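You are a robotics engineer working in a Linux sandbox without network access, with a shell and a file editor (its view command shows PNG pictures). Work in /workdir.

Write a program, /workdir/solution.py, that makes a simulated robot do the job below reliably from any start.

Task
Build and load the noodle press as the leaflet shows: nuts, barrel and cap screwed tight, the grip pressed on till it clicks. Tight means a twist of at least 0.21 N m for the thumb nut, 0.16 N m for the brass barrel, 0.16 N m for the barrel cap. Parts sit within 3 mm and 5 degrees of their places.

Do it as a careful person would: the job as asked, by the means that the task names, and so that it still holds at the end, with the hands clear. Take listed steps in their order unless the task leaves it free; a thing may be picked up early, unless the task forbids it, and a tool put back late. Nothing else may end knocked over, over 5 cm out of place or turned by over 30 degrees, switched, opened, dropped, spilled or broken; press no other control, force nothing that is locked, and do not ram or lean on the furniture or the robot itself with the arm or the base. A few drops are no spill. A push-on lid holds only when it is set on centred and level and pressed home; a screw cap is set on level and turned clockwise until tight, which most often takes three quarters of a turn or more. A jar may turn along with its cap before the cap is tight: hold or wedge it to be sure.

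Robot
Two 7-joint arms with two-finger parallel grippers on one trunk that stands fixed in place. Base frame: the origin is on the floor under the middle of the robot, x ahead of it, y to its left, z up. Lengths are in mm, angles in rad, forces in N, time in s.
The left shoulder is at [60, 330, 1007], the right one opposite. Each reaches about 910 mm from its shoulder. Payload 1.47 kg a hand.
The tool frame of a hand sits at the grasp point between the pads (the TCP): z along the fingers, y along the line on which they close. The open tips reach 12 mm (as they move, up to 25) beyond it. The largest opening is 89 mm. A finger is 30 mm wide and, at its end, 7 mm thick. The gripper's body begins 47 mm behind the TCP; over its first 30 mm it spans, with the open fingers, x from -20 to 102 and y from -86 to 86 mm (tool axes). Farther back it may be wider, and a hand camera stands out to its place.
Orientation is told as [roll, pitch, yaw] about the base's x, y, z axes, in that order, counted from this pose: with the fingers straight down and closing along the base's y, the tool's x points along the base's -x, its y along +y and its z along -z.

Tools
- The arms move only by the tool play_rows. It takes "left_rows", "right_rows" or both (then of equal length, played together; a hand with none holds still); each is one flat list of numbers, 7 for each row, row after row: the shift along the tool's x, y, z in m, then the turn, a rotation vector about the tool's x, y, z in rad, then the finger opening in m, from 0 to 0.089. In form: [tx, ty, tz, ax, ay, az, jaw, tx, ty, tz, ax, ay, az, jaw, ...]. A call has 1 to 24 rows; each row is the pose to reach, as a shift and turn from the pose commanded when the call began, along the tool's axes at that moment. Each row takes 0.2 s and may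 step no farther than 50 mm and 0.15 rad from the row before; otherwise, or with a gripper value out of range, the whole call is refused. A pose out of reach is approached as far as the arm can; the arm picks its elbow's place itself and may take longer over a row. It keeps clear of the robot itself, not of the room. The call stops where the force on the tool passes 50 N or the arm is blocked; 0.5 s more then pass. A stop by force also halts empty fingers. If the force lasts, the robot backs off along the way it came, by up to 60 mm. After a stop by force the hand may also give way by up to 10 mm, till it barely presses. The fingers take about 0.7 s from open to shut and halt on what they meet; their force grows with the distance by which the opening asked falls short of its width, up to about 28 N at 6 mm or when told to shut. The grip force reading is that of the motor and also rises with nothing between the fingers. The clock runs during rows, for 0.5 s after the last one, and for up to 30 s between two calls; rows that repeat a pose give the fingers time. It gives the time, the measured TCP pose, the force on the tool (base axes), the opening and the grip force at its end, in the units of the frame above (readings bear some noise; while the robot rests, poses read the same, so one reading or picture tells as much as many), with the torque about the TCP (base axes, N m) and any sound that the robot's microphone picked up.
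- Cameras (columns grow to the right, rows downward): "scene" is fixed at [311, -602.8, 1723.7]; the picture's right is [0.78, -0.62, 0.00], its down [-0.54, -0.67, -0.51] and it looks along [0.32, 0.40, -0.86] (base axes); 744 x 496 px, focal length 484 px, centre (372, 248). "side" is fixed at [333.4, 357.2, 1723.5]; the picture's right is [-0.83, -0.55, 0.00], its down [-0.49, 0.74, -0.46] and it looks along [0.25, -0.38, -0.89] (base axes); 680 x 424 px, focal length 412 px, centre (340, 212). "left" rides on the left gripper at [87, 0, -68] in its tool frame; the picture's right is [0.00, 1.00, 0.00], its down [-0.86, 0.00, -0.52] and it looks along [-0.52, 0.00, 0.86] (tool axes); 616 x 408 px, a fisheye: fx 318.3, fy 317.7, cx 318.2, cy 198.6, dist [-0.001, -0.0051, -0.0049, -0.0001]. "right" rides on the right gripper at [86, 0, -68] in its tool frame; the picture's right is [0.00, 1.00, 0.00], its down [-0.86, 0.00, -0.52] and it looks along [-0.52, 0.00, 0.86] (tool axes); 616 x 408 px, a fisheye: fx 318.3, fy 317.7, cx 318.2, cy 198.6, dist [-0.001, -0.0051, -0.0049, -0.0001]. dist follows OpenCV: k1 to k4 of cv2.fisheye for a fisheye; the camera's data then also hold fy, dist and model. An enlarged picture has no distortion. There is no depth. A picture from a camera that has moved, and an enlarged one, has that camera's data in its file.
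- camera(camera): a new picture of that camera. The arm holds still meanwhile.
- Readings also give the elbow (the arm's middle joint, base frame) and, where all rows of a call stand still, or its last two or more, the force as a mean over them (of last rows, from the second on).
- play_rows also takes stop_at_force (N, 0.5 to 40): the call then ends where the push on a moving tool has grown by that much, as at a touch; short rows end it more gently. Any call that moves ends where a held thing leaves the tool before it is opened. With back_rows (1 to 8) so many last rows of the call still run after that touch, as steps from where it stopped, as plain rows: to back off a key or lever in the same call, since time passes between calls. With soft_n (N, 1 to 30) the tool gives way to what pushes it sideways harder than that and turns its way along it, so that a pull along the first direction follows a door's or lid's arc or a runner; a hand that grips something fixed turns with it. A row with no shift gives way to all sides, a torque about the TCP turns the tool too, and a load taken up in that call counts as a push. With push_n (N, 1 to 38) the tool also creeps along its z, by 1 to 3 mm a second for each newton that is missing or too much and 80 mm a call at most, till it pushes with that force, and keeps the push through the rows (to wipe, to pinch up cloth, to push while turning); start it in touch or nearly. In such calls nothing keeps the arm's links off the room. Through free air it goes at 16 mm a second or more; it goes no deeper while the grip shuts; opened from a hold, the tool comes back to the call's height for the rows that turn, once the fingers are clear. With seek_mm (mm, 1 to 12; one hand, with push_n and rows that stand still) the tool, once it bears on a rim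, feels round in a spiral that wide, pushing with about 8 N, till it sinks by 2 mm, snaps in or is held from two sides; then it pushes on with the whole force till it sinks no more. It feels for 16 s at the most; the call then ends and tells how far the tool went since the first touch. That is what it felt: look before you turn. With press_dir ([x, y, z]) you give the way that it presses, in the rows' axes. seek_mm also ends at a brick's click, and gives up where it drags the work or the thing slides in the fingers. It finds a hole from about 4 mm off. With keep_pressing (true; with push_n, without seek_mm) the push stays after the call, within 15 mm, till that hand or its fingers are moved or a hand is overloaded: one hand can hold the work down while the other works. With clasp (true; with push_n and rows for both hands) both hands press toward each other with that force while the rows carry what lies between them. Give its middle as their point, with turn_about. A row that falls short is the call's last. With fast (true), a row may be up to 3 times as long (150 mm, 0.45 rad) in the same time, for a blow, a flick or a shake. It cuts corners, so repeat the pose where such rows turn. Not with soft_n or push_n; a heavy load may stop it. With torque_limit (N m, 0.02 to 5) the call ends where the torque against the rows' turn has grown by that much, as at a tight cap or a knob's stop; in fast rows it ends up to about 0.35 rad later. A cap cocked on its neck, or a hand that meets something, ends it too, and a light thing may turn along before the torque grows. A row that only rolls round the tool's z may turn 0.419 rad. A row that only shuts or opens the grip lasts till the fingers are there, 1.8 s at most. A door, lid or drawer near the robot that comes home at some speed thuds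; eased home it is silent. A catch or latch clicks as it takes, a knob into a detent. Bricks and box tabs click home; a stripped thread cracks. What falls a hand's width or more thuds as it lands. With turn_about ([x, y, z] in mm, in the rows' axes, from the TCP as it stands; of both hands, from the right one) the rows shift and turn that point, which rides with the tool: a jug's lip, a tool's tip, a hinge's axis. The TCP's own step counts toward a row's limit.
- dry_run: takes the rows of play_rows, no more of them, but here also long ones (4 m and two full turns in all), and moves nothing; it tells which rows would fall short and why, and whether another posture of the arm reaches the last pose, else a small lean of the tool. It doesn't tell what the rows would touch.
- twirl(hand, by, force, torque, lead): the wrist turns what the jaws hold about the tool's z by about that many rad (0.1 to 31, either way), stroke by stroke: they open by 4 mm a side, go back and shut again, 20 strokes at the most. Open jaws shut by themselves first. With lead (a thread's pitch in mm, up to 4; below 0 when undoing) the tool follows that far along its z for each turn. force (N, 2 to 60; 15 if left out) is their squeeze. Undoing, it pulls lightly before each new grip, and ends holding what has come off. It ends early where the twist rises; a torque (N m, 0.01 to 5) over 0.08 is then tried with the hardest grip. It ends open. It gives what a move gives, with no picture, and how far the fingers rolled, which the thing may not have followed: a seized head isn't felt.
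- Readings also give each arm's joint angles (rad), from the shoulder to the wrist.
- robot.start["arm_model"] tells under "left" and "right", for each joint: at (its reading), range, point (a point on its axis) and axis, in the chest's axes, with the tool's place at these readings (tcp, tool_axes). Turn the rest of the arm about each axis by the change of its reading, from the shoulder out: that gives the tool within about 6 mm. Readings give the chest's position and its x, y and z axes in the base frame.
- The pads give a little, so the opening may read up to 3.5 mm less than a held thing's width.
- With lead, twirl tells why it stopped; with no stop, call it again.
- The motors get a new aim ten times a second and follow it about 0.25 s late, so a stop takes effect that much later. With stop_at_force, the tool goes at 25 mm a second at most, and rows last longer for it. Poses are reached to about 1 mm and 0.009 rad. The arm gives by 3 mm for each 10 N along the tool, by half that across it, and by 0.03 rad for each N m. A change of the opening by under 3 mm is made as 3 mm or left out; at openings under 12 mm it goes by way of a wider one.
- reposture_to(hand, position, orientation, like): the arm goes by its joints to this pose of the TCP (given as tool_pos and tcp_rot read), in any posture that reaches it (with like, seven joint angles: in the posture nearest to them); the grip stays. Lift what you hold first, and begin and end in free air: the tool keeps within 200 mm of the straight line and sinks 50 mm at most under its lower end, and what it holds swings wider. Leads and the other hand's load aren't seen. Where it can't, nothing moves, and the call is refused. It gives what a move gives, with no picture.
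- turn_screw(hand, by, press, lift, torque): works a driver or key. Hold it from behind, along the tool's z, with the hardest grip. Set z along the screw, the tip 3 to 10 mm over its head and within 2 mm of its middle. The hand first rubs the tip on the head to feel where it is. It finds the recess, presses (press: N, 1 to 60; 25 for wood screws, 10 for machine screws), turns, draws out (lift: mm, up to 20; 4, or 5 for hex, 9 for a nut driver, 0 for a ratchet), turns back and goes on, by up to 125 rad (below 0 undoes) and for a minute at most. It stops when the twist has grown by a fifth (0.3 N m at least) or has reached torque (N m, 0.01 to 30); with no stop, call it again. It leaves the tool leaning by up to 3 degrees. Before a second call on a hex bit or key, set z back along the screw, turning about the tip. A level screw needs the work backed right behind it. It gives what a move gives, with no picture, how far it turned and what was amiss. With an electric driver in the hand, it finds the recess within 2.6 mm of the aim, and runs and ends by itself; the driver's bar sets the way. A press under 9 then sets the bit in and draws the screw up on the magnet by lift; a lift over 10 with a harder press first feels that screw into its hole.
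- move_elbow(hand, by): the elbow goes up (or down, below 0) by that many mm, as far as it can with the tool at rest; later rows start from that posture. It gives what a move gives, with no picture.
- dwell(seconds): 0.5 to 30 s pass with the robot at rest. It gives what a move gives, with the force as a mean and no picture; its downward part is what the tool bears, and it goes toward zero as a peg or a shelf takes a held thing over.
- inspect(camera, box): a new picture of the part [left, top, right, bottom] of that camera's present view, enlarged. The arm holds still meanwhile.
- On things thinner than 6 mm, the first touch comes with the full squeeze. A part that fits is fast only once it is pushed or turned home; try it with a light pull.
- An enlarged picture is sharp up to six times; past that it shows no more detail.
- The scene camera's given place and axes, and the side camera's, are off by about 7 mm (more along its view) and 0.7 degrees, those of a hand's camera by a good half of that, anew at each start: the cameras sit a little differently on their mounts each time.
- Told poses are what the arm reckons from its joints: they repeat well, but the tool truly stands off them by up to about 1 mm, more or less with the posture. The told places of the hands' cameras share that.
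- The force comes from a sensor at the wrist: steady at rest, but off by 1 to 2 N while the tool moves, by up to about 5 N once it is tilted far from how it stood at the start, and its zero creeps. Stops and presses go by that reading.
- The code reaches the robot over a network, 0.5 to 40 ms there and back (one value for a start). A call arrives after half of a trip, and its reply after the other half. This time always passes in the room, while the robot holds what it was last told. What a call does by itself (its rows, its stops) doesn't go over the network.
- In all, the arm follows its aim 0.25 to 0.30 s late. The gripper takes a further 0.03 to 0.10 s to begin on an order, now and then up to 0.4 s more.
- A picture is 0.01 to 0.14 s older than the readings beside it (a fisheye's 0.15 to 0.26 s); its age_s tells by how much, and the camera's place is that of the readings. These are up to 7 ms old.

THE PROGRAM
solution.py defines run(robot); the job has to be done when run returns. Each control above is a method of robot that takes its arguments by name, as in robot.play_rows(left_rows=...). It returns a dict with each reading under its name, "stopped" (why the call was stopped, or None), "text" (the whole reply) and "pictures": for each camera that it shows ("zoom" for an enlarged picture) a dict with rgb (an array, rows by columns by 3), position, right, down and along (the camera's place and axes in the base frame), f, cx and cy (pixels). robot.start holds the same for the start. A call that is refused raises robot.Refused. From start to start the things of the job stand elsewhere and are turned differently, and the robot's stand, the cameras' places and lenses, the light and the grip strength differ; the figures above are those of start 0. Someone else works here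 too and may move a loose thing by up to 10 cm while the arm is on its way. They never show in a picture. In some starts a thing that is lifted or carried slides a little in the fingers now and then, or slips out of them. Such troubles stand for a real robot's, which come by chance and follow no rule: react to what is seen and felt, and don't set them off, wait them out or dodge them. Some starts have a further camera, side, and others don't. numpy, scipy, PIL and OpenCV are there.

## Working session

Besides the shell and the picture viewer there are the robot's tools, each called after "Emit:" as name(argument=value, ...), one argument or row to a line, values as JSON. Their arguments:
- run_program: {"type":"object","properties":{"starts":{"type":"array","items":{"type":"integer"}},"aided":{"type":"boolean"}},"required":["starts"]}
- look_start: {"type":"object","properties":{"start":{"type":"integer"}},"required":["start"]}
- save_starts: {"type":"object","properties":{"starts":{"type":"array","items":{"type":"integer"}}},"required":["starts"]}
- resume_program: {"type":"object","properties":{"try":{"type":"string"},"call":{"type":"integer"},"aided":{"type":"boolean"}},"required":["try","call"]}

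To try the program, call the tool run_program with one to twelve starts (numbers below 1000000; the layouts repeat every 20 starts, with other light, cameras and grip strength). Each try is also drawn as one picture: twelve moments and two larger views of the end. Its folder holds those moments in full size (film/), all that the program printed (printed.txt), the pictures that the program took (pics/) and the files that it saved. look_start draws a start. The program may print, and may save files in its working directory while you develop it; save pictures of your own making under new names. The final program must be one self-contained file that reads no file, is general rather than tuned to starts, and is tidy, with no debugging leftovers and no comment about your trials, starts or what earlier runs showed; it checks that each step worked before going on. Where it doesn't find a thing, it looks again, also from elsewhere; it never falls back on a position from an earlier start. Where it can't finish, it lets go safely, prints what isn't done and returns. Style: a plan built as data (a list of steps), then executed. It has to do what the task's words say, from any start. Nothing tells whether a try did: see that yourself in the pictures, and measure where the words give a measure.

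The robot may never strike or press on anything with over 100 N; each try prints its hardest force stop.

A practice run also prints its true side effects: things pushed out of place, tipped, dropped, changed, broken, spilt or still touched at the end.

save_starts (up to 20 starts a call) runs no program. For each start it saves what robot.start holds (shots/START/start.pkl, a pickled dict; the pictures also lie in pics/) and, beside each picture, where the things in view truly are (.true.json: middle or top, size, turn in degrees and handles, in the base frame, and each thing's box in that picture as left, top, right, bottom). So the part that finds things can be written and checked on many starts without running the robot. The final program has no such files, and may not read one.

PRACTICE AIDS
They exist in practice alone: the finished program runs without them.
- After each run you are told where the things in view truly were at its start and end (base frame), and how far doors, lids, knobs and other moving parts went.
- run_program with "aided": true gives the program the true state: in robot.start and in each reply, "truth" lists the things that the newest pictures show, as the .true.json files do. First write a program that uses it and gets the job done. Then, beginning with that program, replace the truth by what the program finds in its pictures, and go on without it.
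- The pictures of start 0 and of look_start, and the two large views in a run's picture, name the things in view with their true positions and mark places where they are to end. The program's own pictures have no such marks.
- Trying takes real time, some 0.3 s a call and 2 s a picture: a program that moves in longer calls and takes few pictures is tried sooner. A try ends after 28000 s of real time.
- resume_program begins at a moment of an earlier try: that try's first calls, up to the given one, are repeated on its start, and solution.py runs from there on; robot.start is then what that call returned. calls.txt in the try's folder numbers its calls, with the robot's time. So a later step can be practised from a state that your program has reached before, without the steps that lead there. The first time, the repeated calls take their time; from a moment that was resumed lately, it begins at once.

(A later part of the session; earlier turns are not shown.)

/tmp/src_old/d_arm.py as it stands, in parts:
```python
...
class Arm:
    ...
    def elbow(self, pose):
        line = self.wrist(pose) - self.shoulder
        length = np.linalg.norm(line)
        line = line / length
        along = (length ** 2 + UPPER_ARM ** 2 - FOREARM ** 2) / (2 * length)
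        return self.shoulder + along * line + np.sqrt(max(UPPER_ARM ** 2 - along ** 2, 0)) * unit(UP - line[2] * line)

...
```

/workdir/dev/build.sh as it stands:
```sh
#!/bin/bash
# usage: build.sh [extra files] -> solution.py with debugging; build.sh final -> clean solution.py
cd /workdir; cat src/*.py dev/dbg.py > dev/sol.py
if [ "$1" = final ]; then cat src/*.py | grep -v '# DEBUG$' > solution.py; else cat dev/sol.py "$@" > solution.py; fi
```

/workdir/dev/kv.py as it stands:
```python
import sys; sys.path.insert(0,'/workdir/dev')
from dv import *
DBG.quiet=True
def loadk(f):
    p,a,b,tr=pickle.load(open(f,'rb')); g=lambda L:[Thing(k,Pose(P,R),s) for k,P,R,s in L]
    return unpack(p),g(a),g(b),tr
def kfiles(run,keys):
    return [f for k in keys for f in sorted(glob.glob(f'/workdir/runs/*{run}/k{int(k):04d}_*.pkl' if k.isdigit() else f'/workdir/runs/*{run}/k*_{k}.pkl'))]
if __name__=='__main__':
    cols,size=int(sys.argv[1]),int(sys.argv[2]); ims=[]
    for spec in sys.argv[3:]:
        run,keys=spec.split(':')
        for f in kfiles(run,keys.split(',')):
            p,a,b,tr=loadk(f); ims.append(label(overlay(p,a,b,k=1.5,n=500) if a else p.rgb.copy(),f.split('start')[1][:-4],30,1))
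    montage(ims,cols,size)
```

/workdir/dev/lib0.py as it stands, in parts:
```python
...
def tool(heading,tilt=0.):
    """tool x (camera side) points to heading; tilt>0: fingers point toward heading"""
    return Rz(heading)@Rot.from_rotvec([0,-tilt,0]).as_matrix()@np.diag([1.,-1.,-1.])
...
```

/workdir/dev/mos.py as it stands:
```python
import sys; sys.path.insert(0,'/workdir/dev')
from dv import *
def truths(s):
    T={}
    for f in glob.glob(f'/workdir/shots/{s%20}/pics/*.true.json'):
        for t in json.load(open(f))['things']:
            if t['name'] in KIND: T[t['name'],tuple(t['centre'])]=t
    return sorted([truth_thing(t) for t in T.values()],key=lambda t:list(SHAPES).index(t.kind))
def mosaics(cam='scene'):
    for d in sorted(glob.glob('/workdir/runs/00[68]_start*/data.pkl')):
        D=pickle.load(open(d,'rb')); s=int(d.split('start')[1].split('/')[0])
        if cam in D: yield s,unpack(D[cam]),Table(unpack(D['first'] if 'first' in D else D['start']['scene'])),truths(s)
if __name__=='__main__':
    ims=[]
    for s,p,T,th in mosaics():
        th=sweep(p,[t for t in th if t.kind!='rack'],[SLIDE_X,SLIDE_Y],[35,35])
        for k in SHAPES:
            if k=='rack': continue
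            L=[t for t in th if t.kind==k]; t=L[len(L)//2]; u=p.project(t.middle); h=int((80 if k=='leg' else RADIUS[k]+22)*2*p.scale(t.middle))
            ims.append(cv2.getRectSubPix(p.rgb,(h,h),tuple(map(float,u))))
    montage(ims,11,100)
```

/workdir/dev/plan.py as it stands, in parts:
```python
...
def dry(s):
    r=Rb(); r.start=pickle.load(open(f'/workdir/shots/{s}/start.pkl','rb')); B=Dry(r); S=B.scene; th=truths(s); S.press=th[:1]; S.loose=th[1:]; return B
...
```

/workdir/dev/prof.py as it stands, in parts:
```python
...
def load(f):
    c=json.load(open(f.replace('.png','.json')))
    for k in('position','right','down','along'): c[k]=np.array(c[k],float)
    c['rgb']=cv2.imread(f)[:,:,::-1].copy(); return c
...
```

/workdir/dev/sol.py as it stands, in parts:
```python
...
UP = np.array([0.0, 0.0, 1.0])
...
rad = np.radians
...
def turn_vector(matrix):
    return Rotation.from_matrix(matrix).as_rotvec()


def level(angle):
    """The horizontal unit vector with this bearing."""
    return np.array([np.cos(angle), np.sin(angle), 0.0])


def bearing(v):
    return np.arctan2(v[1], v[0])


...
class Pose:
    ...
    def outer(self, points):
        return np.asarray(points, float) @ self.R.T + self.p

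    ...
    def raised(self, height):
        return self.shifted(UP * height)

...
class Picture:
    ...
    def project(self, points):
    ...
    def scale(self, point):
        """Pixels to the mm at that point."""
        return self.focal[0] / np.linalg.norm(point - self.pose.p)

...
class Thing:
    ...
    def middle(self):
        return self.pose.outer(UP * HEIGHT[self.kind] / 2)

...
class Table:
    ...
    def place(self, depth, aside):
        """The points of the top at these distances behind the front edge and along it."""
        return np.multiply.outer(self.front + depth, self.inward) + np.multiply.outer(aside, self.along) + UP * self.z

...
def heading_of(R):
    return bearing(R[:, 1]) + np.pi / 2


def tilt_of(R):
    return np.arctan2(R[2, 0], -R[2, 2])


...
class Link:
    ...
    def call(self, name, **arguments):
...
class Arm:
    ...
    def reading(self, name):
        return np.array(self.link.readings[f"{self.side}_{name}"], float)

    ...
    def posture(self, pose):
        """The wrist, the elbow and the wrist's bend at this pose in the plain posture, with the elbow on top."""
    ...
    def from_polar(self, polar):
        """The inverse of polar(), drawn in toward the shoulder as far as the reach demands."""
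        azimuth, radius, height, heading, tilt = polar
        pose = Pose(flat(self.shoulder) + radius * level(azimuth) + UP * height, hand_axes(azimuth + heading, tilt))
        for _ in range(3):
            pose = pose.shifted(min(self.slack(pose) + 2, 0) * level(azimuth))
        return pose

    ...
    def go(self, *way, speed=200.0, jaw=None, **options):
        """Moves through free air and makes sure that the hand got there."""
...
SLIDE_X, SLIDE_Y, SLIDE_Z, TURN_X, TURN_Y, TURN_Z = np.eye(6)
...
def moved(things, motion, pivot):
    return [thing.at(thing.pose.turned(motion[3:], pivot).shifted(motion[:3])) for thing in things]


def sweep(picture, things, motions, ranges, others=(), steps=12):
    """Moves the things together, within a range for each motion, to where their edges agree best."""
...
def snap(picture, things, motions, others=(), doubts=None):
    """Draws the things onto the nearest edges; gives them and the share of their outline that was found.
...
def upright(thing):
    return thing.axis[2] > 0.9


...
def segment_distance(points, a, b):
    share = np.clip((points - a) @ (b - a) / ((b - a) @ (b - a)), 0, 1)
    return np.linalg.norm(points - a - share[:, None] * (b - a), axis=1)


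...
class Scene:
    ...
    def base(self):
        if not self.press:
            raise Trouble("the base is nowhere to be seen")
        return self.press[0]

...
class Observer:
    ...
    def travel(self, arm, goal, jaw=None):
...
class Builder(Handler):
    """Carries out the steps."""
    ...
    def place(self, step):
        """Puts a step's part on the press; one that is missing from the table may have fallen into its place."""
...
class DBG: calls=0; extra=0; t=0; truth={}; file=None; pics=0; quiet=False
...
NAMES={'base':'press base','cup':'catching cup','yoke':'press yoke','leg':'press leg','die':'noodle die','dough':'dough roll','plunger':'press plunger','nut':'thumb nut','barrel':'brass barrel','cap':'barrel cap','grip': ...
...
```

```bash
cd /workdir; grep "found\|leg" runs/024_start117/log.txt | awk -F'[][ ]' '$2<=121' | cut -c1-170; grep calibrated runs/019_start90/log.txt | cut -c1-200; cd dev; python kv.py 4 400 019_start90:65,67 024_start117:120,122
```

```text
[11 14s] found base
[11 14s] found yoke
[11 14s] found rack [ 749. -187.  754.] 0 0.48
[11 14s] found leg [ 764. -221.  788.] 0 0.82 [ 743. -175.  788.] 0 0.81
[11 14s] found cup
[11 14s] found barrel [ 150. -783.  767.] 94 0.70
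[11 14s] found cap
[11 14s] found dough [ 269. -707.  757.] 0 0.91
[11 14s] found plunger [ 361. -438.  784.] 0 0.75
[11 14s] found die [ 330. -632.  748.] 0 0.70
[11 14s] found grip [ 236. -640.  756.] 0 0.77
[11 14s] found nut [ 573. -250.  748.] 0 0.84 [ 625. -204.  748.] 0 0.83 [ 506. -318.  748.] 0 0.83
[19 14s] found base [ 488. -489.  799.] 0 0.55
[19 14s] found yoke [ 653. -342.  750.] 0 0.66
[19 14s] found leg [ 790. -257.  778.] 0 0.79
[19 14s] found cup [ 618. -593.  756.] 0 0.60
[19 14s] found cap [ 514. -693.  748.] 0 0.57
[59 109s] pick leg right cost 14 swing, tilt [-50.   0.]
[61 115s]   update leg [0.6 0.4] 0.54
[61 115s]   update leg [ 0.1 -0. ] 0.63
[61 115s]   update leg [5.3 6.7] 0.57
[62 115s]   measure leg [-0.1  0.1] 0.73 (belief-truth [-0.6 -0.4  0.5] z[750.0, 825.0] yaw -155.0 tilt 0)
[64 119s]   measure leg [-0.3  0.2] 0.73 (belief-truth [-0.8 -0.3  0.5] z[750.0, 825.0] yaw -155.0 tilt 0)
[66 122s]   grasp leg gap 16.8 grip 27.8 force [-0.3  0.4  0.9] off [-0.06  0.21 -0.2 ]
[68 123s]   hold leg gap 16.8 (belief-truth [-0.2 -0.2 -0.2] z[785.0, 860.0] yaw -151.0 tilt 0)
[73 127s]   hold leg gap 16.8 (belief-truth [ 0.  -0.3  0.6] z[882.0, 957.0] yaw -134.0 tilt 0)
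[86 147s]   confirm leg [-0.02 -0.72] 0.79 (belief-truth [-0.4  0.8  0.5] z[756.0, 831.0] yaw -134.0 tilt 0)
[86 147s] pick leg right cost 19 swing, tilt [-50.   5.]
[88 152s]   update leg [-0.3 -0. ] 0.51
[88 152s]   update leg [-1.6  2.2] 0.6
[89 152s]   measure leg [-0.2  0.3] 0.7 (belief-truth [-1.1 -0.4  0.5] z[750.0, 825.0] yaw -155.0 tilt 0)
[91 155s]   measure leg [ 0.2 -0.1] 0.78 (belief-truth [-0.9 -0.4  0.5] z[750.0, 825.0] yaw -155.0 tilt 0)
[93 158s]   grasp leg gap 16.8 grip 27.9 force [-0.6  0.3  0.7] off [ 0.43 -0.05  0.47]
[95 160s]   hold leg gap 16.8 (belief-truth [-0.1  0.2  0.3] z[786.0, 861.0] yaw -155.0 tilt 0)
[100 164s]   hold leg gap 16.8 (belief-truth [-0.7 -0.4  0.5] z[884.0, 959.0] yaw -138.0 tilt 0)
[112 183s]   confirm leg [-0.5  0.4] 0.73 (belief-truth [-0.2 -0.7  0.5] z[756.0, 831.0] yaw -137.0 tilt 0)
[112 183s] pick leg right cost 18 swing, tilt [0. 5.]
[114 188s]   update leg [-3.  -1.2] 0.48
[115 188s]   measure leg [0.1 0.5] 0.34 (belief-truth [-5.5 -0.2 -9.5] z[750.0, 825.0] yaw -155.0 tilt 0)
[117 190s]   measure leg [-3.6 -1.8] 0.3 (belief-truth [-9.1 -1.9 -9.5] z[750.0, 825.0] yaw -155.0 tilt 0)
[117 190s] pick leg right cost 17 swing, tilt [0. 5.]
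[119 193s]   update leg [ 1.  -0.3] 0.42
[120 193s]   measure leg [-1.  0.] 0.35 (belief-truth [-5.5 -0.4 -9.5] z[750.0, 825.0] yaw -155.0 tilt 0)
[28 75s] calibrated right on base [-0.09  0.33  2.57] [ 0.15 -0.04  0.38] miss 0.26 z 739.9 (belief-truth [ 1.3  0.  -0.1] z[740.0, 858.0] yaw -90.0 tilt 0) [ 0.1  0.  -0. ] [-0.2 -0.1  0.1] [ 0.   0.
[103 205s] calibrated left on yoke [-1.88 -4.57 -0.75] [0.13 0.23 0.43] miss 0.25 z 739.5 (belief-truth [-0.1 -0.4 -0.5] z[740.0, 760.0] yaw -145.0 tilt 0) [ 0.  -0.  -0.1] [ 0.1 -0.2  0.1] [ 0.2  0.2
```

View /tmp/a.png

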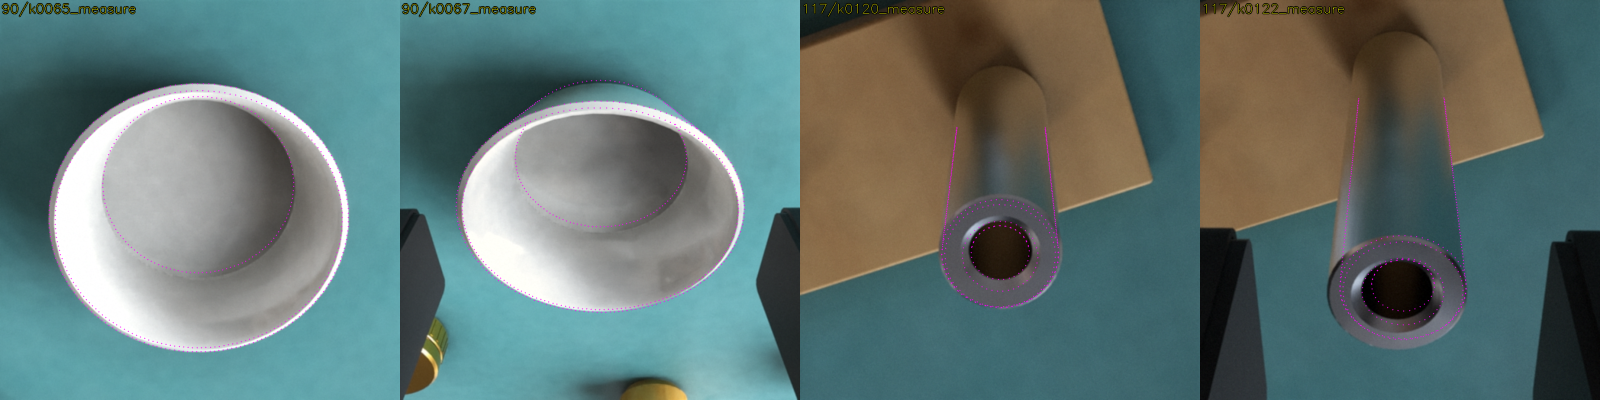

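```bash
cd /workdir/dev; export OMP_NUM_THREADS=1; cat > p1.py <<'E'
from plan import *
import json,glob,re
seen=set()
for d in sorted(glob.glob('/workdir/runs/0[12]*_start*')):
    s=int(d.split('start')[1]); f=sorted(glob.glob(d+'/pics/*_scene.json'))
    if s in seen or not f or s<60: continue
    seen.add(s); eye=np.array(json.load(open(f[0]))['position']); B=dry(s%20); S=B.scene; T=S.table
    top=T.place(*np.meshgrid(np.arange(20,400,40),np.arange(-500,501,40)+S.base.middle@T.along)).reshape(-1,3)
    L=np.linspace(top,eye,60); out=''
    for arm in B.arms:
        out+=' |'
        for az,r in ((55,380),(55,280),(75,380),(75,280),(95,300)):
            pose=arm.from_polar([bearing(T.inward)+np.sign(arm.shoulder[1])*rad(az),r,1100,0,0]); J=np.array([*pose.outer([[20,0,-30],[0,0,-270]]),*arm.posture(pose)[:2],arm.shoulder])
            D=np.min([segment_distance(L.reshape(-1,3),a,b) for a,b in zip(J,J[1:])],0).reshape(60,-1).min(0)
            out+=f' {(D<75).mean():.2f}'
    print(s,round(np.degrees(bearing(T.inward))),eye.round(),bool(glob.glob(d+'/pics/*_side.json')),out)
E
python - < p1.py; grep -h "" /dev/null; python - <<'E'
import pickle
print(pickle.load(open('/workdir/shots/0/start.pkl','rb'))['arm_model']['right']['range'])
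E
```

```text
60 0 [ 483. -881. 1535.] True  | 0.00 0.00 0.00 0.00 0.00 | 0.00 0.00 0.00 0.00 0.00
61 -45 [ 608.  181. 1580.] True  | 0.00 0.00 0.00 0.00 0.00 | 0.00 0.00 0.00 0.00 0.00
62 0 [ 373.  744. 1836.] True  | 0.00 0.00 0.00 0.00 0.00 | 0.00 0.00 0.00 0.00 0.00
63 0 [ 314. -678. 1808.] True  | 0.00 0.00 0.00 0.00 0.00 | 0.00 0.00 0.00 0.00 0.00
64 0 [ 352. -714. 1590.] True  | 0.00 0.00 0.00 0.00 0.00 | 0.00 0.00 0.00 0.00 0.00
65 0 [  332. -1068.  1649.] True  | 0.00 0.00 0.00 0.00 0.00 | 0.00 0.00 0.00 0.00 0.00
68 0 [ 497.  465. 1622.] True  | 0.00 0.00 0.00 0.00 0.00 | 0.00 0.00 0.00 0.00 0.00
69 0 [ 447. -674. 1563.] True  | 0.00 0.00 0.00 0.00 0.00 | 0.00 0.00 0.00 0.00 0.00
70 1 [ 280. -861. 1522.] True  | 0.26 0.00 0.00 0.00 0.00 | 0.00 0.00 0.00 0.00 0.00
72 0 [ 390. -578. 1673.] True  | 0.00 0.00 0.00 0.00 0.00 | 0.00 0.00 0.00 0.00 0.00
75 1 [ 398.  455. 1717.] True  | 0.00 0.00 0.00 0.00 0.00 | 0.00 0.00 0.00 0.00 0.00
79 0 [ 518. -866. 1533.] True  | 0.00 0.00 0.00 0.00 0.00 | 0.00 0.00 0.00 0.00 0.00
80 0 [ 426.  520. 1629.] True  | 0.00 0.00 0.00 0.00 0.00 | 0.00 0.00 0.00 0.00 0.00
82 0 [ 252. -899. 1448.] True  | 0.31 0.00 0.00 0.00 0.00 | 0.00 0.00 0.00 0.00 0.00
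84 0 [ 462.  676. 1814.] True  | 0.00 0.00 0.00 0.00 0.00 | 0.00 0.00 0.00 0.00 0.00
85 0 [ 453.  588. 1476.] True  | 0.00 0.00 0.00 0.00 0.00 | 0.00 0.00 0.00 0.00 0.00
86 0 [ 340.  703. 1698.] True  | 0.00 0.00 0.00 0.00 0.00 | 0.00 0.00 0.00 0.00 0.00
88 0 [ 440. -936. 1444.] True  | 0.00 0.00 0.00 0.00 0.00 | 0.00 0.00 0.00 0.00 0.00
90 1 [ 483. -961. 1419.] True  | 0.00 0.00 0.00 0.00 0.00 | 0.00 0.00 0.00 0.00 0.00
92 0 [ 401.  934. 1562.] True  | 0.00 0.00 0.00 0.00 0.00 | 0.00 0.00 0.00 0.00 0.00
95 1 [ 304. -645. 1643.] True  | 0.00 0.00 0.00 0.00 0.00 | 0.00 0.00 0.00 0.00 0.00
96 0 [ 208.  558. 1786.] True  | 0.00 0.00 0.00 0.00 0.00 | 0.00 0.00 0.00 0.00 0.00
98 -1 [ 356. -845. 1439.] True  | 0.00 0.00 0.00 0.00 0.00 | 0.00 0.00 0.00 0.00 0.00
99 0 [ 322. -651. 1770.] True  | 0.00 0.00 0.00 0.00 0.00 | 0.00 0.00 0.00 0.00 0.00
102 0 [ 349.  585. 1451.] True  | 0.00 0.00 0.00 0.00 0.00 | 0.00 0.00 0.00 0.00 0.00
108 0 [1034. -713. 1582.] True  | 0.00 0.00 0.00 0.00 0.00 | 0.00 0.00 0.00 0.00 0.00
114 -45 [ 635.  358. 1398.] True  | 0.00 0.00 0.00 0.00 0.00 | 0.00 0.00 0.00 0.00 0.00
117 -45 [-294. -822. 1423.] True  | 0.65 0.47 0.45 0.09 0.00 | 0.00 0.00 0.00 0.00 0.00
[[-3.05433, 3.05433], [-2.02458, 2.05949], [-3.05433, 3.05433], [-0.05236, 3.15905], [-3.05433, 3.05433], [-1.65806, 3.10669], [-3.05433, 3.05433]]
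```

```bash
cd /workdir; grep -c "leant" runs/0[12]*/log.txt | grep -v ":0"; cat runs/019*/log.txt runs/024*/log.txt | grep "   >" | sed 's/^\[[^]]*\] *//; s/[-0-9.]\+/N/g' | cut -c1-140 | sort | uniq -c | sort -rn | head -20
```

```text
runs/018_start61/log.txt:3
runs/024_start114/log.txt:30
     67 > play_rows stopped in row N (right hand): the torque grew by the amount asked; the commanded pose is now the measured one
     66 > reposture_to 
     30 > play_rows the right wrist leant on something, up to N N
      9 > play_rows heard: snap
      8 > play_rows stopped in row N (right hand): the held thing left the tool; the commanded pose is now the measured one
      5 > play_rows the right tool went since the first touch: [N, N, N]
      4 > play_rows the left tool went since the first touch: [N, N, N] | stopped in row N (left hand): it sank and bears again, or is held from two
      4 > play_rows stopped in row N (left hand): the held thing left the tool; the commanded pose is now the measured one
      2 > play_rows the right tool went since the first touch: [N, N, N] | stopped in row N (right hand): it sank and bears again, or is held from t
      2 > play_rows stopped in row N (left hand): the torque grew by the amount asked; the commanded pose is now the measured one
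      2 > play_rows heard: thud | stopped in row N (left hand): the held thing left the tool; the commanded pose is now the measured one
```

```bash
cd /workdir; grep -B12 -A6 "leant" runs/018_start61/log.txt | grep -v update | cut -c1-190; grep -h "press \[" runs/018_start61/log.txt | tail -1; grep -h "found base" runs/018_start61/log.txt
```

```text
[428 805s]   hold barrel gap 48.3 [-0.65 -0.21 -0.81] 1.1 q 0.57 [-1.22 -0.22 -1.94] 1.7 q 0.76 col 0.9 (belief-truth [-0.1 -1.2  2.3] z[764.0, 825.0] yaw -52.0 tilt 93)
[429 807s]   lower: above 8.0 aside [0.16 0.28] push [-0.4 -0.3 -0.4]
[430 808s]   lower: above 6.3 aside [ 0.26 -0.12] push [-0.5 -0.1  0.6]
[431 809s]   lower: above 6.4 aside [ 0.16 -0.22] push [ 0.2 -0.7  0.5]
[432 810s]   lower: above 6.3 aside [ 0.16 -0.32] push [ 0.1 -0.6  0.9]
[434 814s] pick barrel right cost 55 swing, tilt [81. 50.]
[436 822s]   travel right [ 553. -273.  870.] joints [-1.42  1.36  1.47  2.07 -0.58  0.96 -1.27] off [ 0.6  0.  -0.1]
[438 822s]   measure barrel [-0.  0.] 0.55 (belief-truth [-0.   0.6 -0.5] z[732.0, 801.0] yaw -32.0 tilt 94)
[439 824s]   travel right [ 555. -272.  829.] joints [-1.4   1.39  1.39  2.07 -0.63  0.89 -1.31] off [-0.6 -0.3  0. ]
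[440 824s]   measure barrel [-0.1  0.9] 0.61 (belief-truth [-0.2  1.5 -0.5] z[732.0, 801.0] yaw -32.0 tilt 94)
[441 828s]    > play_rows the right forearm leant on something, up to 24 N
[442 829s]    > play_rows the right forearm leant on something, up to 25 N
[442 829s]   grasp barrel gap 48.0 grip 27.3 force [1.3 2.1 3.3] off [ 0.51  4.02 -4.52]
[443 831s]    > play_rows the right forearm leant on something, up to 15 N
[445 833s]   hold barrel gap 48.0 [-0.33 -0.26 -0.91] -0.6 q 0.71 [-0.42 -0.2  -0.79] -1.0 q 0.74 col 0.92 (belief-truth [-0.1  1.8  0.8] z[786.0, 858.0] yaw -21.0 tilt 94)
[446 837s]   travel right [ 516. -254.  888.] joints [-0.26  0.81  0.89  1.45 -0.75  1.96 -0.14] off [ 0.6 -0.3  0.7]
[449 840s]   hold barrel gap 48.0 [-0.27 -0.92  0.47] 0.2 q 0.65 [ 1.04 -0.98  1.07] -0.7 q 0.61 col 0.79 (belief-truth [ 0.3  0.2 -1.5] z[772.0, 847.0] yaw 38.0 tilt 0)
[450 842s]   lower: above 7.5 aside [-0.12 -0.38] push [-0.4 -0.3 -0.5]
[451 844s]   lower: above 2.4 aside [ 0.18 -0.28] push [-0.4 -0.2 -0.3]
[453 848s] pick barrel right cost 0 swing, tilt [0. 0.]
[636 1138s]   press [-0.27 -0.09] 0.56 -11.6 (belief-truth [-0.7  1.1 -0. ] z[740.0, 858.0] yaw -132.0 tilt 0)
[8 0s] found base [ 429. -494.  799.] 0.63
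```

```bash
cd /workdir; grep -l move_elbow dev/*.py runs/*/calls.txt | head; grep -h -A3 "move_elbow" runs/*/log.txt | head -20 | cut -c1-200; for d in runs/019* runs/024*; do grep "travel" $d/log.txt | python -c "
import sys,re,numpy as np
J=np.array([[float(x) for x in re.search(r'joints \[(.*?)\]',l)[1].split()] for l in sys.stdin]); print('$d',len(J),np.percentile(abs(J[:,2]),[50,90,100]).round(2),J[:,1].max(), (abs(np.sin(J[:,2]))*np.sin(J[:,1])).max().round(2))"; done
```

```text
runs/019_start80 33 [0.53 1.04 1.24] 1.15 0.77
runs/019_start82 72 [0.42 0.95 1.33] 1.32 0.85
runs/019_start84 79 [0.46 0.91 1.05] 1.24 0.77
runs/019_start85 73 [0.48 0.66 1.27] 1.3 0.6
runs/019_start86 79 [0.34 0.79 1.49] 1.32 0.74
runs/019_start88 74 [0.43 0.97 1.2 ] 1.28 0.79
runs/019_start90 78 [0.52 0.92 1.54] 1.33 0.91
runs/019_start92 50 [0.42 0.7  1.26] 1.37 0.79
runs/019_start95 37 [0.72 1.06 1.11] 1.27 0.8
runs/019_start96 50 [0.7  0.94 1.54] 1.24 0.78
runs/019_start98 76 [0.46 0.88 1.5 ] 1.36 0.78
runs/019_start99 74 [0.56 1.04 1.42] 1.46 0.95
runs/024_start102 60 [0.36 0.87 1.09] 1.19 0.79
runs/024_start108 77 [0.7  1.05 1.3 ] 1.31 0.76
runs/024_start114 88 [0.83 1.48 1.9 ] 1.51 0.99
runs/024_start117 107 [0.53 1.   2.11] 1.23 0.88
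```

```bash
cd /workdir; cat > dev/x2.py <<'E'
def run(robot):
    B=Builder(robot); arm=B.arms[0]
    def show(tag): print(tag, round(B.link.readings['time_s'],1), arm.pose.p, arm.reading('joint angles'), arm.reading('elbow'), arm.posture(arm.pose).elbow.round())
    for pol in ([rad(-75),280,1100,0,0],[rad(10),600,900,0,0],[rad(10),600,880,rad(140),0],[rad(-10),520,900,rad(90),rad(50)],[rad(-10),520,900,rad(30),rad(-44)],[rad(-10),520,900,rad(-100),rad(50)],[rad(10),780,900,rad(30),rad(40)]):
        B.travel(arm,arm.from_polar(pol)); show('at')
        by=float(arm.posture(arm.pose).elbow[2]-arm.reading('elbow')[2])
        try: r=B.link.call('move_elbow',hand='right',by=by); show(f'  up {by:.0f}'); print('   ',r['text'][:150].split('time_s')[0], r['stopped'])
        except Trouble as e: print(e)
        arm.go(arm.pose.raised(30)); arm.go(arm.pose.raised(-30)); show('  after')
E
dev/build.sh dev/x2.py
```

```text
(no output)
```

Emit:
run_program(
  starts=[3],
  aided=true,
)

```text
start 3: the program ran to its end; ended at 86 s after 36 calls; force stops 0; side effects: none; picture: runs/025_start3/film.png
truly, at the start (base frame, mm): press base middle [662.0, -65.0, 799.0], turned 89.0 degrees; catching cup middle [763.0, -239.0, 756.0], turned 6.0 degrees; press yoke middle [693.0, 160.0, 750.0], turned -90.0 degrees; press leg middle [644.0, 350.0, 787.0], turned -118.0 degrees; press leg middle [688.0, 326.0, 787.0], turned -118.0 degrees; press leg middle [732.0, 302.0, 787.0], turned -118.0 degrees; noodle die middle [781.0, -325.0, 748.0], turned -166.0 degrees; dough roll middle [658.0, -410.0, 757.0], turned 57.0 degrees; press plunger middle [660.0, -302.0, 783.0], turned -159.0 degrees; thumb nut middle [847.0, -59.0, 748.0], turned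 8.0 degrees; thumb nut middle [793.0, 77.0, 748.0], turned -91.0 degrees; thumb nut middle [591.0, 208.0, 748.0], turned 115.0 degrees; brass barrel middle [749.0, -411.0, 767.0], turned 98.0 degrees; barrel cap middle [551.0, -287.0, 748.0], turned -52.0 degrees; plunger grip middle [547.0, -377.0, 755.0], turned -113.0 degrees
truly, at the end (base frame, mm): press base middle [662.0, -65.0, 799.0], turned 89.0 degrees; catching cup middle [763.0, -239.0, 756.0], turned 6.0 degrees; press yoke middle [693.0, 160.0, 750.0], turned -90.0 degrees; press leg middle [644.0, 350.0, 787.0], turned -118.0 degrees; press leg middle [688.0, 326.0, 787.0], turned -118.0 degrees; press leg middle [732.0, 302.0, 787.0], turned -118.0 degrees; noodle die middle [781.0, -325.0, 748.0], turned -166.0 degrees; dough roll middle [658.0, -410.0, 757.0], turned 57.0 degrees; press plunger middle [660.0, -302.0, 783.0], turned -159.0 degrees; thumb nut middle [847.0, -59.0, 748.0], turned 8.0 degrees; thumb nut middle [793.0, 77.0, 748.0], turned -91.0 degrees; thumb nut middle [591.0, 208.0, 748.0], turned 115.0 degrees; brass barrel middle [749.0, -411.0, 767.0], turned 98.0 degrees; barrel cap middle [551.0, -287.0, 748.0], turned -52.0 degrees; plunger grip middle [547.0, -377.0, 755.0], turned -113.0 degrees; noodle press leaflet middle [1001.0, -95.0, 873.0], turned -84.0 degrees
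269.]
  up 1 23.6 [ 131.8 -599.9 1100.6] [-1.09 -0.68 -0.14  2.24 -0.09  1.57  0.1 ] [ -13.  -206.  1267.9] [  25. -194. 1269.]
     None
  after 27.1 [ 132.  -600.3 1100.1] [-1.08 -0.68 -0.15  2.24 -0.09  1.57  0.11] [ -14. -207. 1268.] [  25. -194. 1270.]
at 33.9 [ 650.3 -226.5  899.5] [-0.22  0.54  0.5   1.57 -0.27  1.1   0.16] [ 252.1 -346.9 1234. ] [ 242. -298. 1241.]
  up 7 34.9 [ 650.4 -226.4  899.7] [-0.15  0.53  0.41  1.57 -0.22  1.09  0.13] [ 249.1 -337.9 1235.9] [ 242. -298. 1241.]
     None
  after 38.5 [ 650.2 -226.3  899.7] [-0.15  0.52  0.4   1.57 -0.22  1.09  0.13] [ 249.1 -337.  1237.1] [ 241. -298. 1241.]
at 43.6 [ 651.5 -225.8  880.3] [-0.41  0.66  0.77  1.57 -0.5   1.12 -2.14] [ 265.9 -380.9 1216. ] [ 248. -297. 1236.]
  up 20 44.8 [ 651.6 -225.9  880.4] [-0.18  0.56  0.45  1.58 -0.27  1.06 -2.27] [ 257.2 -343.  1229.9] [ 248. -297. 1235.]
     None
  after 48.4 [ 651.  -226.2  879.7] [-0.18  0.56  0.45  1.59 -0.27  1.06 -2.27] [ 257.  -343.2 1230. ] [ 247. -297. 1236.]
at 52.1 [ 573.  -419.7  900. ] [-0.84  0.47  0.4   1.81  0.68  1.26 -2.19] [ 193.  -446.8 1246. ] [ 214. -412. 1248.]
  up 2 53.0 [ 573.1 -419.7  900. ] [-0.84  0.47  0.4   1.81  0.68  1.26 -2.19] [ 193.  -446.8 1246. ] [ 214. -412. 1248.]
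     None
  after 56.6 [ 573.  -420.1  900.3] [-0.84  0.47  0.4   1.81  0.68  1.27 -2.19] [ 192.9 -447.  1246.1] [ 214. -412. 1248.]
at 61.0 [ 572.5 -420.2  900.3] [-0.08  0.92  0.09  0.92 -0.34  2.02 -0.38] [ 324.  -346.1 1143. ] [ 325. -340. 1143.]
  up -0 61.8 [ 572.2 -420.1  900.3] [-0.08  0.92  0.09  0.92 -0.34  2.02 -0.38] [ 324.  -346.1 1143. ] [ 325. -340. 1143.]
     None
  after 65.4 [ 572.2 -420.1  899.7] [-0.08  0.92  0.09  0.92 -0.34  2.02 -0.38] [ 325.1 -346.  1142.2] [ 325. -340. 1143.]
at 71.5 [ 573.2 -420.6  900.1] [ 0.26  0.54 -0.15  1.65 -0.69  1.47  2.3 ] [ 251.  -287.1 1231.3] [ 255. -303. 1231.]
  up -1 72.4 [ 573.  -420.4  900. ] [ 0.26  0.54 -0.15  1.65 -0.69  1.47  2.3 ] [ 251.  -286.  1231.1] [ 255. -303. 1231.]
     None
  after 76.0 [ 573.  -420.7  900. ] [ 0.27  0.55 -0.15  1.65 -0.69  1.46  2.3 ] [ 250.9 -285.9 1231.1] [ 254. -303. 1231.]
at 81.4 [ 827.9 -194.9  900.3] [-0.5   1.1   0.98  1.27 -0.67  0.54 -0.35] [ 322.  -423.  1115.1] [ 309. -299. 1167.]
  up 52 82.9 [ 828.2 -195.3  900.8] [-0.21  0.87  0.48  1.31  0.14  0.46 -0.79] [ 314.  -359.1 1160.1] [ 309. -299. 1167.]
     None
  after 86.5 [ 828.4 -194.6  900.5] [-0.21  0.87  0.48  1.3   0.14  0.46 -0.79] [ 313.9 -359.1 1159. ] [ 309. -298. 1167.]
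```

```bash
cd /workdir/dev; export OMP_NUM_THREADS=1; cat > h2.py <<'E'
from kv import *
def fits(pic,thing):
    R=pic.tool.R; ahead,across=np.r_[level(heading_of(R)),0,0,0],np.r_[R[:,1],0,0,0]; pitch=np.r_[0,0,0,R[:,1]]; roll=np.r_[0,0,0,ahead[:3]]
    M=[SLIDE_Z,ahead,pitch,across,roll,TURN_Z]; D=[0.7,0.7,0.03,0.7,0.02,0.03]; out=[]
    for mm,rng in (([],[]),([SLIDE_Z],[22]),([ahead],[9]),(M[:3],[22,8,0.2])):
        st=sweep(pic,[thing],mm,rng,steps=30 if len(rng)==1 else 7) if rng else [thing]
        (s,),q=snap(pic,st,M,doubts=D); A=np.array([ahead[:3],across[:3],UP])
        off=np.linalg.norm(pic.project(s.points)-pic.project(thing.points),axis=1).mean()/pic.scale(thing.middle)
        out.append(np.r_[A@(s.middle-thing.middle),np.degrees(R[:,1]@turn_vector(s.pose.R@thing.pose.R.T)),off,q])
    return out,A
res=[]
for f in sorted(glob.glob('/workdir/runs/019*/k*_hold.pkl')+glob.glob('/workdir/runs/02[24]*/k*_hold.pkl')):
    pic,(t,),_,tr=loadk(f); pic.close_up=True; DBG.truth=tr
    n=int(f[-13:-9])
    for l in open(f.rsplit('/',1)[0]+'/log.txt'):
        if l.startswith(f'[{n} ') and 'SLID' in l:
            v=[float(x) for x in l.split('[')[2].split(']')[0].split()]+[0,0]; R=pic.tool.R
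            t=moved([t],-np.r_[UP*v[0]+level(heading_of(R))*v[1],R[:,1]*v[2]],t.middle)[0]
    L=[x for x in tr if x['name']==NAMES[t.kind]]
    if not L or not upright(t): continue
    x=min(L,key=lambda x:np.linalg.norm(x['centre']-t.middle)); c=np.array(x['centre'])
    if t.kind=='yoke': c=c-18*level(rad(x['yaw']+90))
    o,A=fits(pic,t); res.append((f.split('start')[1][:-9],t.kind,np.r_[A@(c-t.middle),x['tilt'],np.degrees(tilt_of(pic.tool.R))],np.array(o)))
pickle.dump(res,open('/tmp/h2.pkl','wb'))
f=lambda v:' '.join(f'{x:.1f}' for x in v)
for n,k,t,o in res:
    if o[1:,5].max()>1.25*o[0,5]+0.03 or np.linalg.norm(t[:3])>3: print(n,k,f(t[[0,2,3,4]]),f'| {o[0,5]:.2f}',*[f'| {f(r[[0,2,3,4]] if i==2 else r[[0,2]])} {r[5]:.2f}' for i,r in enumerate(o[1:])])
print(len(res))
E
./build.sh; time python - < h2.py
```

```text
80/k0134 leg -0.7 -17.0 0.0 30.1 | 0.23 | -0.3 -17.4 0.76 | 3.4 -0.7 0.34 | -0.9 -19.3 0.4 4.4 0.64
80/k0139 leg -0.9 -16.5 0.0 30.4 | 0.19 | -0.1 -16.7 0.82 | 3.6 -1.0 0.36 | -0.1 -16.7 -0.2 4.5 0.82
80/k0155 leg -0.6 -16.5 0.0 30.0 | 0.22 | -0.1 -16.3 0.84 | 3.0 -0.1 0.37 | -0.1 -16.3 -0.0 4.5 0.84
80/k0173 leg -1.2 -15.1 0.0 30.0 | 0.24 | -0.5 -15.1 0.86 | 5.2 -1.7 0.28 | -0.5 -15.1 -0.1 3.8 0.86
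80/k0192 leg -3.9 -13.0 0.0 30.0 | 0.23 | 0.4 -5.7 0.33 | 2.5 -1.2 0.29 | -5.5 -18.0 -1.5 1.6 0.48
80/k0200 leg -4.1 -13.1 1.0 30.0 | 0.27 | 0.6 -6.0 0.37 | 2.3 -0.4 0.26 | -3.7 -15.0 -0.5 1.2 0.59
80/k0208 leg -3.8 -13.1 1.0 30.1 | 0.20 | 1.1 -5.7 0.36 | 3.3 -1.9 0.32 | -4.1 -15.7 -1.1 1.3 0.59
80/k0216 leg -4.3 -13.3 2.0 30.2 | 0.19 | 1.1 -5.8 0.35 | 3.4 -1.2 0.28 | -4.3 -15.3 -1.8 1.5 0.58
80/k0224 leg -4.7 -12.7 2.0 30.0 | 0.18 | 0.3 -9.6 0.49 | 4.0 -1.6 0.33 | -4.0 -14.1 -2.2 1.6 0.66
82/k0126 leg -0.2 0.3 0.0 24.6 | 0.36 | -0.1 1.1 0.78 | -0.5 0.1 0.80 | 5.6 -11.5 -10.2 10.1 0.17
82/k0131 leg -0.6 -0.7 1.0 25.3 | 0.37 | -0.7 0.5 0.80 | -0.7 0.4 0.80 | -0.7 0.5 0.4 0.9 0.80
82/k0604 dough 0.4 0.6 0.0 10.3 | 0.32 | 0.3 -0.0 0.32 | 0.3 0.1 0.33 | -1.8 -2.2 -1.9 0.7 0.49
82/k0609 dough 0.6 -0.1 0.0 10.3 | 0.35 | 0.2 0.2 0.35 | 0.2 0.2 0.35 | -3.1 -3.3 1.8 0.9 0.49
84/k0155 leg 0.1 -0.7 0.0 25.2 | 0.25 | 0.9 -0.4 0.74 | 1.3 1.0 0.75 | 1.4 1.0 -0.4 1.2 0.75
84/k0582 barrel -0.3 -0.3 0.0 0.0 | 0.55 | -0.1 -0.2 0.55 | -0.0 -0.1 0.59 | 0.6 0.9 -0.5 0.5 0.74
84/k0697 cap 0.5 0.4 0.0 9.6 | 0.47 | 1.1 0.4 0.80 | 1.1 0.4 0.80 | 1.2 0.5 0.0 0.8 0.80
84/k0783 grip -0.1 1.0 3.0 10.0 | 0.59 | -0.3 1.7 0.91 | -0.7 0.1 0.52 | 2.0 4.7 0.4 1.5 0.63
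84/k0817 grip 0.0 0.5 3.0 10.4 | 0.61 | -0.0 1.1 0.91 | 0.1 0.7 0.61 | 0.2 1.4 -2.5 1.1 0.69
85/k0216 nut -0.2 1.3 0.0 -0.3 | 0.50 | -0.3 0.7 0.60 | -1.0 0.2 0.56 | 1.2 2.1 0.8 1.0 0.75
85/k0621 dough -0.2 0.9 0.0 45.4 | 0.14 | 0.5 -12.0 0.45 | -1.2 -0.0 0.42 | -3.3 -1.8 -11.4 3.6 0.46
85/k0687 cap 0.3 -0.4 0.0 9.9 | 0.45 | 1.0 -0.2 0.89 | 1.1 -0.2 0.88 | 1.1 -0.2 -0.2 1.2 0.88
85/k0751 grip -0.2 0.2 1.0 4.9 | 0.65 | 0.3 1.2 0.84 | -0.6 -0.2 0.64 | 0.3 1.2 -0.1 0.9 0.84
86/k0073 cup -1.7 -6.2 3.0 -0.5 | 0.15 | -0.3 -6.1 0.60 | 2.1 -0.1 0.34 | -1.5 -6.7 0.1 3.7 0.39
86/k0085 cup -2.0 -6.5 2.0 -0.2 | 0.17 | -0.3 -6.1 0.61 | 2.0 -0.1 0.30 | -2.2 -7.4 0.2 3.8 0.48
86/k0101 cup -2.3 -3.5 0.0 0.0 | 0.32 | -0.1 0.0 0.33 | -0.2 -0.2 0.32 | -1.2 -3.5 0.3 1.7 0.58
86/k0117 cup -2.1 -3.1 1.0 -0.3 | 0.30 | -1.5 -3.6 0.53 | -0.2 0.4 0.30 | -1.2 -2.9 0.2 1.3 0.52
86/k0428 nut -0.4 1.5 0.0 9.8 | 0.19 | -0.4 1.9 0.75 | -0.7 1.3 0.80 | -0.7 1.4 0.0 1.5 0.80
88/k0364 nut 0.1 0.5 1.0 39.7 | 0.52 | -0.4 0.1 0.82 | -0.4 0.1 0.82 | -0.4 0.1 -0.0 0.7 0.82
88/k0390 nut 0.9 0.1 0.0 5.1 | 0.56 | -0.2 -0.3 0.56 | -0.1 -0.2 0.57 | 0.8 0.6 -0.0 0.7 0.79
90/k0054 die -1.7 -0.0 1.0 40.3 | 0.61 | 0.0 -1.3 0.60 | -0.6 0.0 0.85 | -0.5 0.2 1.4 0.6 0.85
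90/k0058 die -1.9 0.6 0.0 40.5 | 0.38 | -0.7 0.1 0.65 | -0.7 -0.0 0.82 | -1.8 -3.7 -7.6 1.3 0.60
90/k0076 cup -2.3 -0.3 0.0 0.4 | 0.32 | -0.2 -0.5 0.32 | -2.4 -1.3 0.51 | -2.4 -1.4 0.1 1.2 0.51
90/k0114 leg -0.7 0.5 1.0 9.7 | 0.38 | -0.3 -0.3 0.60 | -0.1 -0.1 0.37 | -11.9 -20.2 8.9 1.7 0.31
90/k0622 dough 32.4 -30.2 0.0 0.0 | 0.09 | -0.1 1.4 0.10 | -0.9 0.0 0.09 | -1.7 -1.1 2.4 0.7 0.10
92/k0036 dough 1.2 -0.4 0.0 40.0 | 0.28 | -0.8 -4.2 0.35 | 0.5 -0.5 0.26 | 1.1 -2.9 5.8 1.6 0.58
92/k0040 dough 2.0 -0.2 0.0 40.2 | 0.14 | -0.6 -5.4 0.36 | 1.1 -0.4 0.33 | 1.6 -0.9 4.4 1.8 0.53
92/k0239 nut 0.7 2.2 0.0 -0.1 | 0.15 | -0.4 2.1 0.70 | -1.2 1.0 0.61 | -0.4 2.1 -0.4 1.8 0.70
92/k0244 nut 0.0 1.7 0.0 0.4 | 0.23 | -0.2 1.8 0.78 | -1.0 0.6 0.62 | -0.2 1.8 -0.2 1.5 0.78
95/k0036 cup -0.2 -4.1 1.0 5.2 | 0.14 | -0.5 -5.9 0.47 | 1.5 -0.0 0.20 | -0.5 -5.9 -0.5 3.5 0.47
95/k0040 cup -0.1 -4.3 1.0 5.0 | 0.18 | -0.4 -5.8 0.52 | 1.8 0.0 0.23 | -0.3 -5.7 0.2 3.7 0.53
95/k0052 cup 0.5 -4.0 1.0 5.1 | 0.15 | -0.3 -4.9 0.48 | 1.4 0.3 0.21 | -0.6 -5.4 0.1 3.3 0.53
95/k0067 cup 0.5 -2.3 1.0 5.0 | 0.21 | -0.3 -3.8 0.54 | 0.9 0.3 0.28 | -0.3 -3.9 0.2 2.5 0.55
95/k0110 leg 0.3 0.2 1.0 9.9 | 0.51 | 0.3 -0.0 0.57 | 0.3 0.0 0.63 | 0.2 -0.1 0.1 0.8 0.71
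96/k0189 nut 1.0 3.1 0.0 -0.3 | 0.15 | 0.2 2.9 0.76 | -0.5 1.8 0.61 | 0.2 2.9 -0.0 2.0 0.76
96/k0359 nut -2.0 0.0 180.0 9.9 | 0.44 | -1.7 -3.8 0.64 | 2.4 0.3 0.45 | -2.1 -4.7 -0.2 1.1 0.67
96/k0379 nut -4.3 -0.0 180.0 10.1 | 0.41 | -0.5 4.1 0.37 | -0.0 0.6 0.45 | -5.0 -4.8 -0.1 1.5 0.68
96/k0384 nut -4.1 0.1 180.0 9.9 | 0.46 | -0.3 3.3 0.39 | 0.3 0.3 0.46 | -4.8 -5.2 -0.2 1.0 0.69
96/k0397 nut -4.5 0.5 180.0 9.9 | 0.27 | 0.3 5.8 0.38 | -1.1 -0.4 0.46 | -4.9 -4.3 0.1 1.6 0.70
98/k0608 dough 0.6 -0.0 0.0 10.2 | 0.34 | -0.1 -1.8 0.39 | 1.0 -0.5 0.34 | -1.1 -2.6 -1.6 0.7 0.55
19/k0165 dough 0.0 -0.1 0.0 50.1 | 0.27 | -0.3 -12.7 0.43 | 0.8 -1.0 0.28 | -0.0 -2.1 -5.4 1.2 0.56
19/k0262 nut 0.3 -59.9 0.0 25.2 | 0.78 | 0.0 -1.5 0.64 | 0.4 -0.8 0.61 | -0.3 -2.2 -1.1 0.7 0.63
2/k0168 dough -0.4 -0.3 0.0 9.9 | 0.27 | -0.1 -2.1 0.25 | 1.5 -0.2 0.27 | -3.5 -6.0 -0.5 0.9 0.42
2/k0183 plunger 1.7 0.2 1.0 0.0 | 0.48 | -1.6 -4.3 0.63 | -7.0 0.6 0.48 | -17.3 -5.5 22.0 5.6 0.45
102/k0192 nut 0.7 -0.7 1.0 0.5 | 0.54 | -0.4 -1.5 0.73 | 0.6 -0.5 0.78 | 0.6 -0.5 -0.0 0.9 0.79
102/k0342 nut 0.0 1.0 0.0 10.1 | 0.59 | 1.0 0.8 0.72 | 0.4 -0.0 0.82 | 0.6 0.4 -0.3 0.6 0.80
102/k0488 barrel -0.6 1.6 1.0 -44.2 | 0.47 | -0.8 1.1 0.65 | -2.9 0.0 0.43 | -0.8 1.0 0.8 1.1 0.65
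102/k0559 dough -0.0 -0.2 0.0 10.3 | 0.32 | -0.1 -0.0 0.30 | -0.1 -0.0 0.31 | -1.6 -2.2 3.5 1.0 0.45
108/k0648 plunger -0.2 -22.1 0.0 0.1 | 0.12 | 0.7 -21.4 0.62 | 8.6 0.1 0.29 | -4.8 -20.6 9.7 8.9 0.48
114/k0524 dough 1.5 -5.0 0.0 0.0 | 0.18 | 0.3 -6.6 0.46 | 4.2 -0.5 0.30 | 1.6 -4.7 0.0 4.5 0.56
117/k0046 cup -0.8 -8.9 2.0 0.0 | 0.15 | 0.2 -8.4 0.46 | 3.3 -0.4 0.29 | -1.1 -9.2 0.5 5.8 0.33
117/k0126 leg 6.9 9.7 0.0 5.0 | 0.27 | 4.2 7.5 0.55 | -2.3 -0.4 0.26 | 0.9 1.5 3.3 1.3 0.34
117/k0131 leg 7.0 -0.3 1.0 5.1 | 0.23 | 2.7 -3.7 0.47 | 6.8 0.1 0.63 | -6.4 -20.4 9.3 6.6 0.38
117/k0145 leg 6.3 3.3 2.0 5.1 | 0.27 | 0.0 -5.5 0.43 | 5.9 3.8 0.64 | -0.2 -5.9 1.8 3.4 0.41
117/k0507 barrel -1.6 -3.0 1.0 -43.7 | 0.16 | -1.0 -3.3 0.49 | -9.1 -0.1 0.29 | -1.4 -3.6 0.1 3.9 0.61
117/k0526 barrel 0.5 -2.5 0.0 -0.2 | 0.23 | 0.5 -2.6 0.38 | 4.7 0.2 0.33 | -6.0 -5.8 -4.9 2.6 0.27
117/k0585 dough -0.1 -0.6 0.0 -0.3 | 0.28 | -0.5 -0.3 0.27 | -0.6 -0.3 0.28 | -7.7 -5.7 -4.0 2.1 0.53
498
real	2m18.537s
user	2m10.257s
sys	0m5.718s
```

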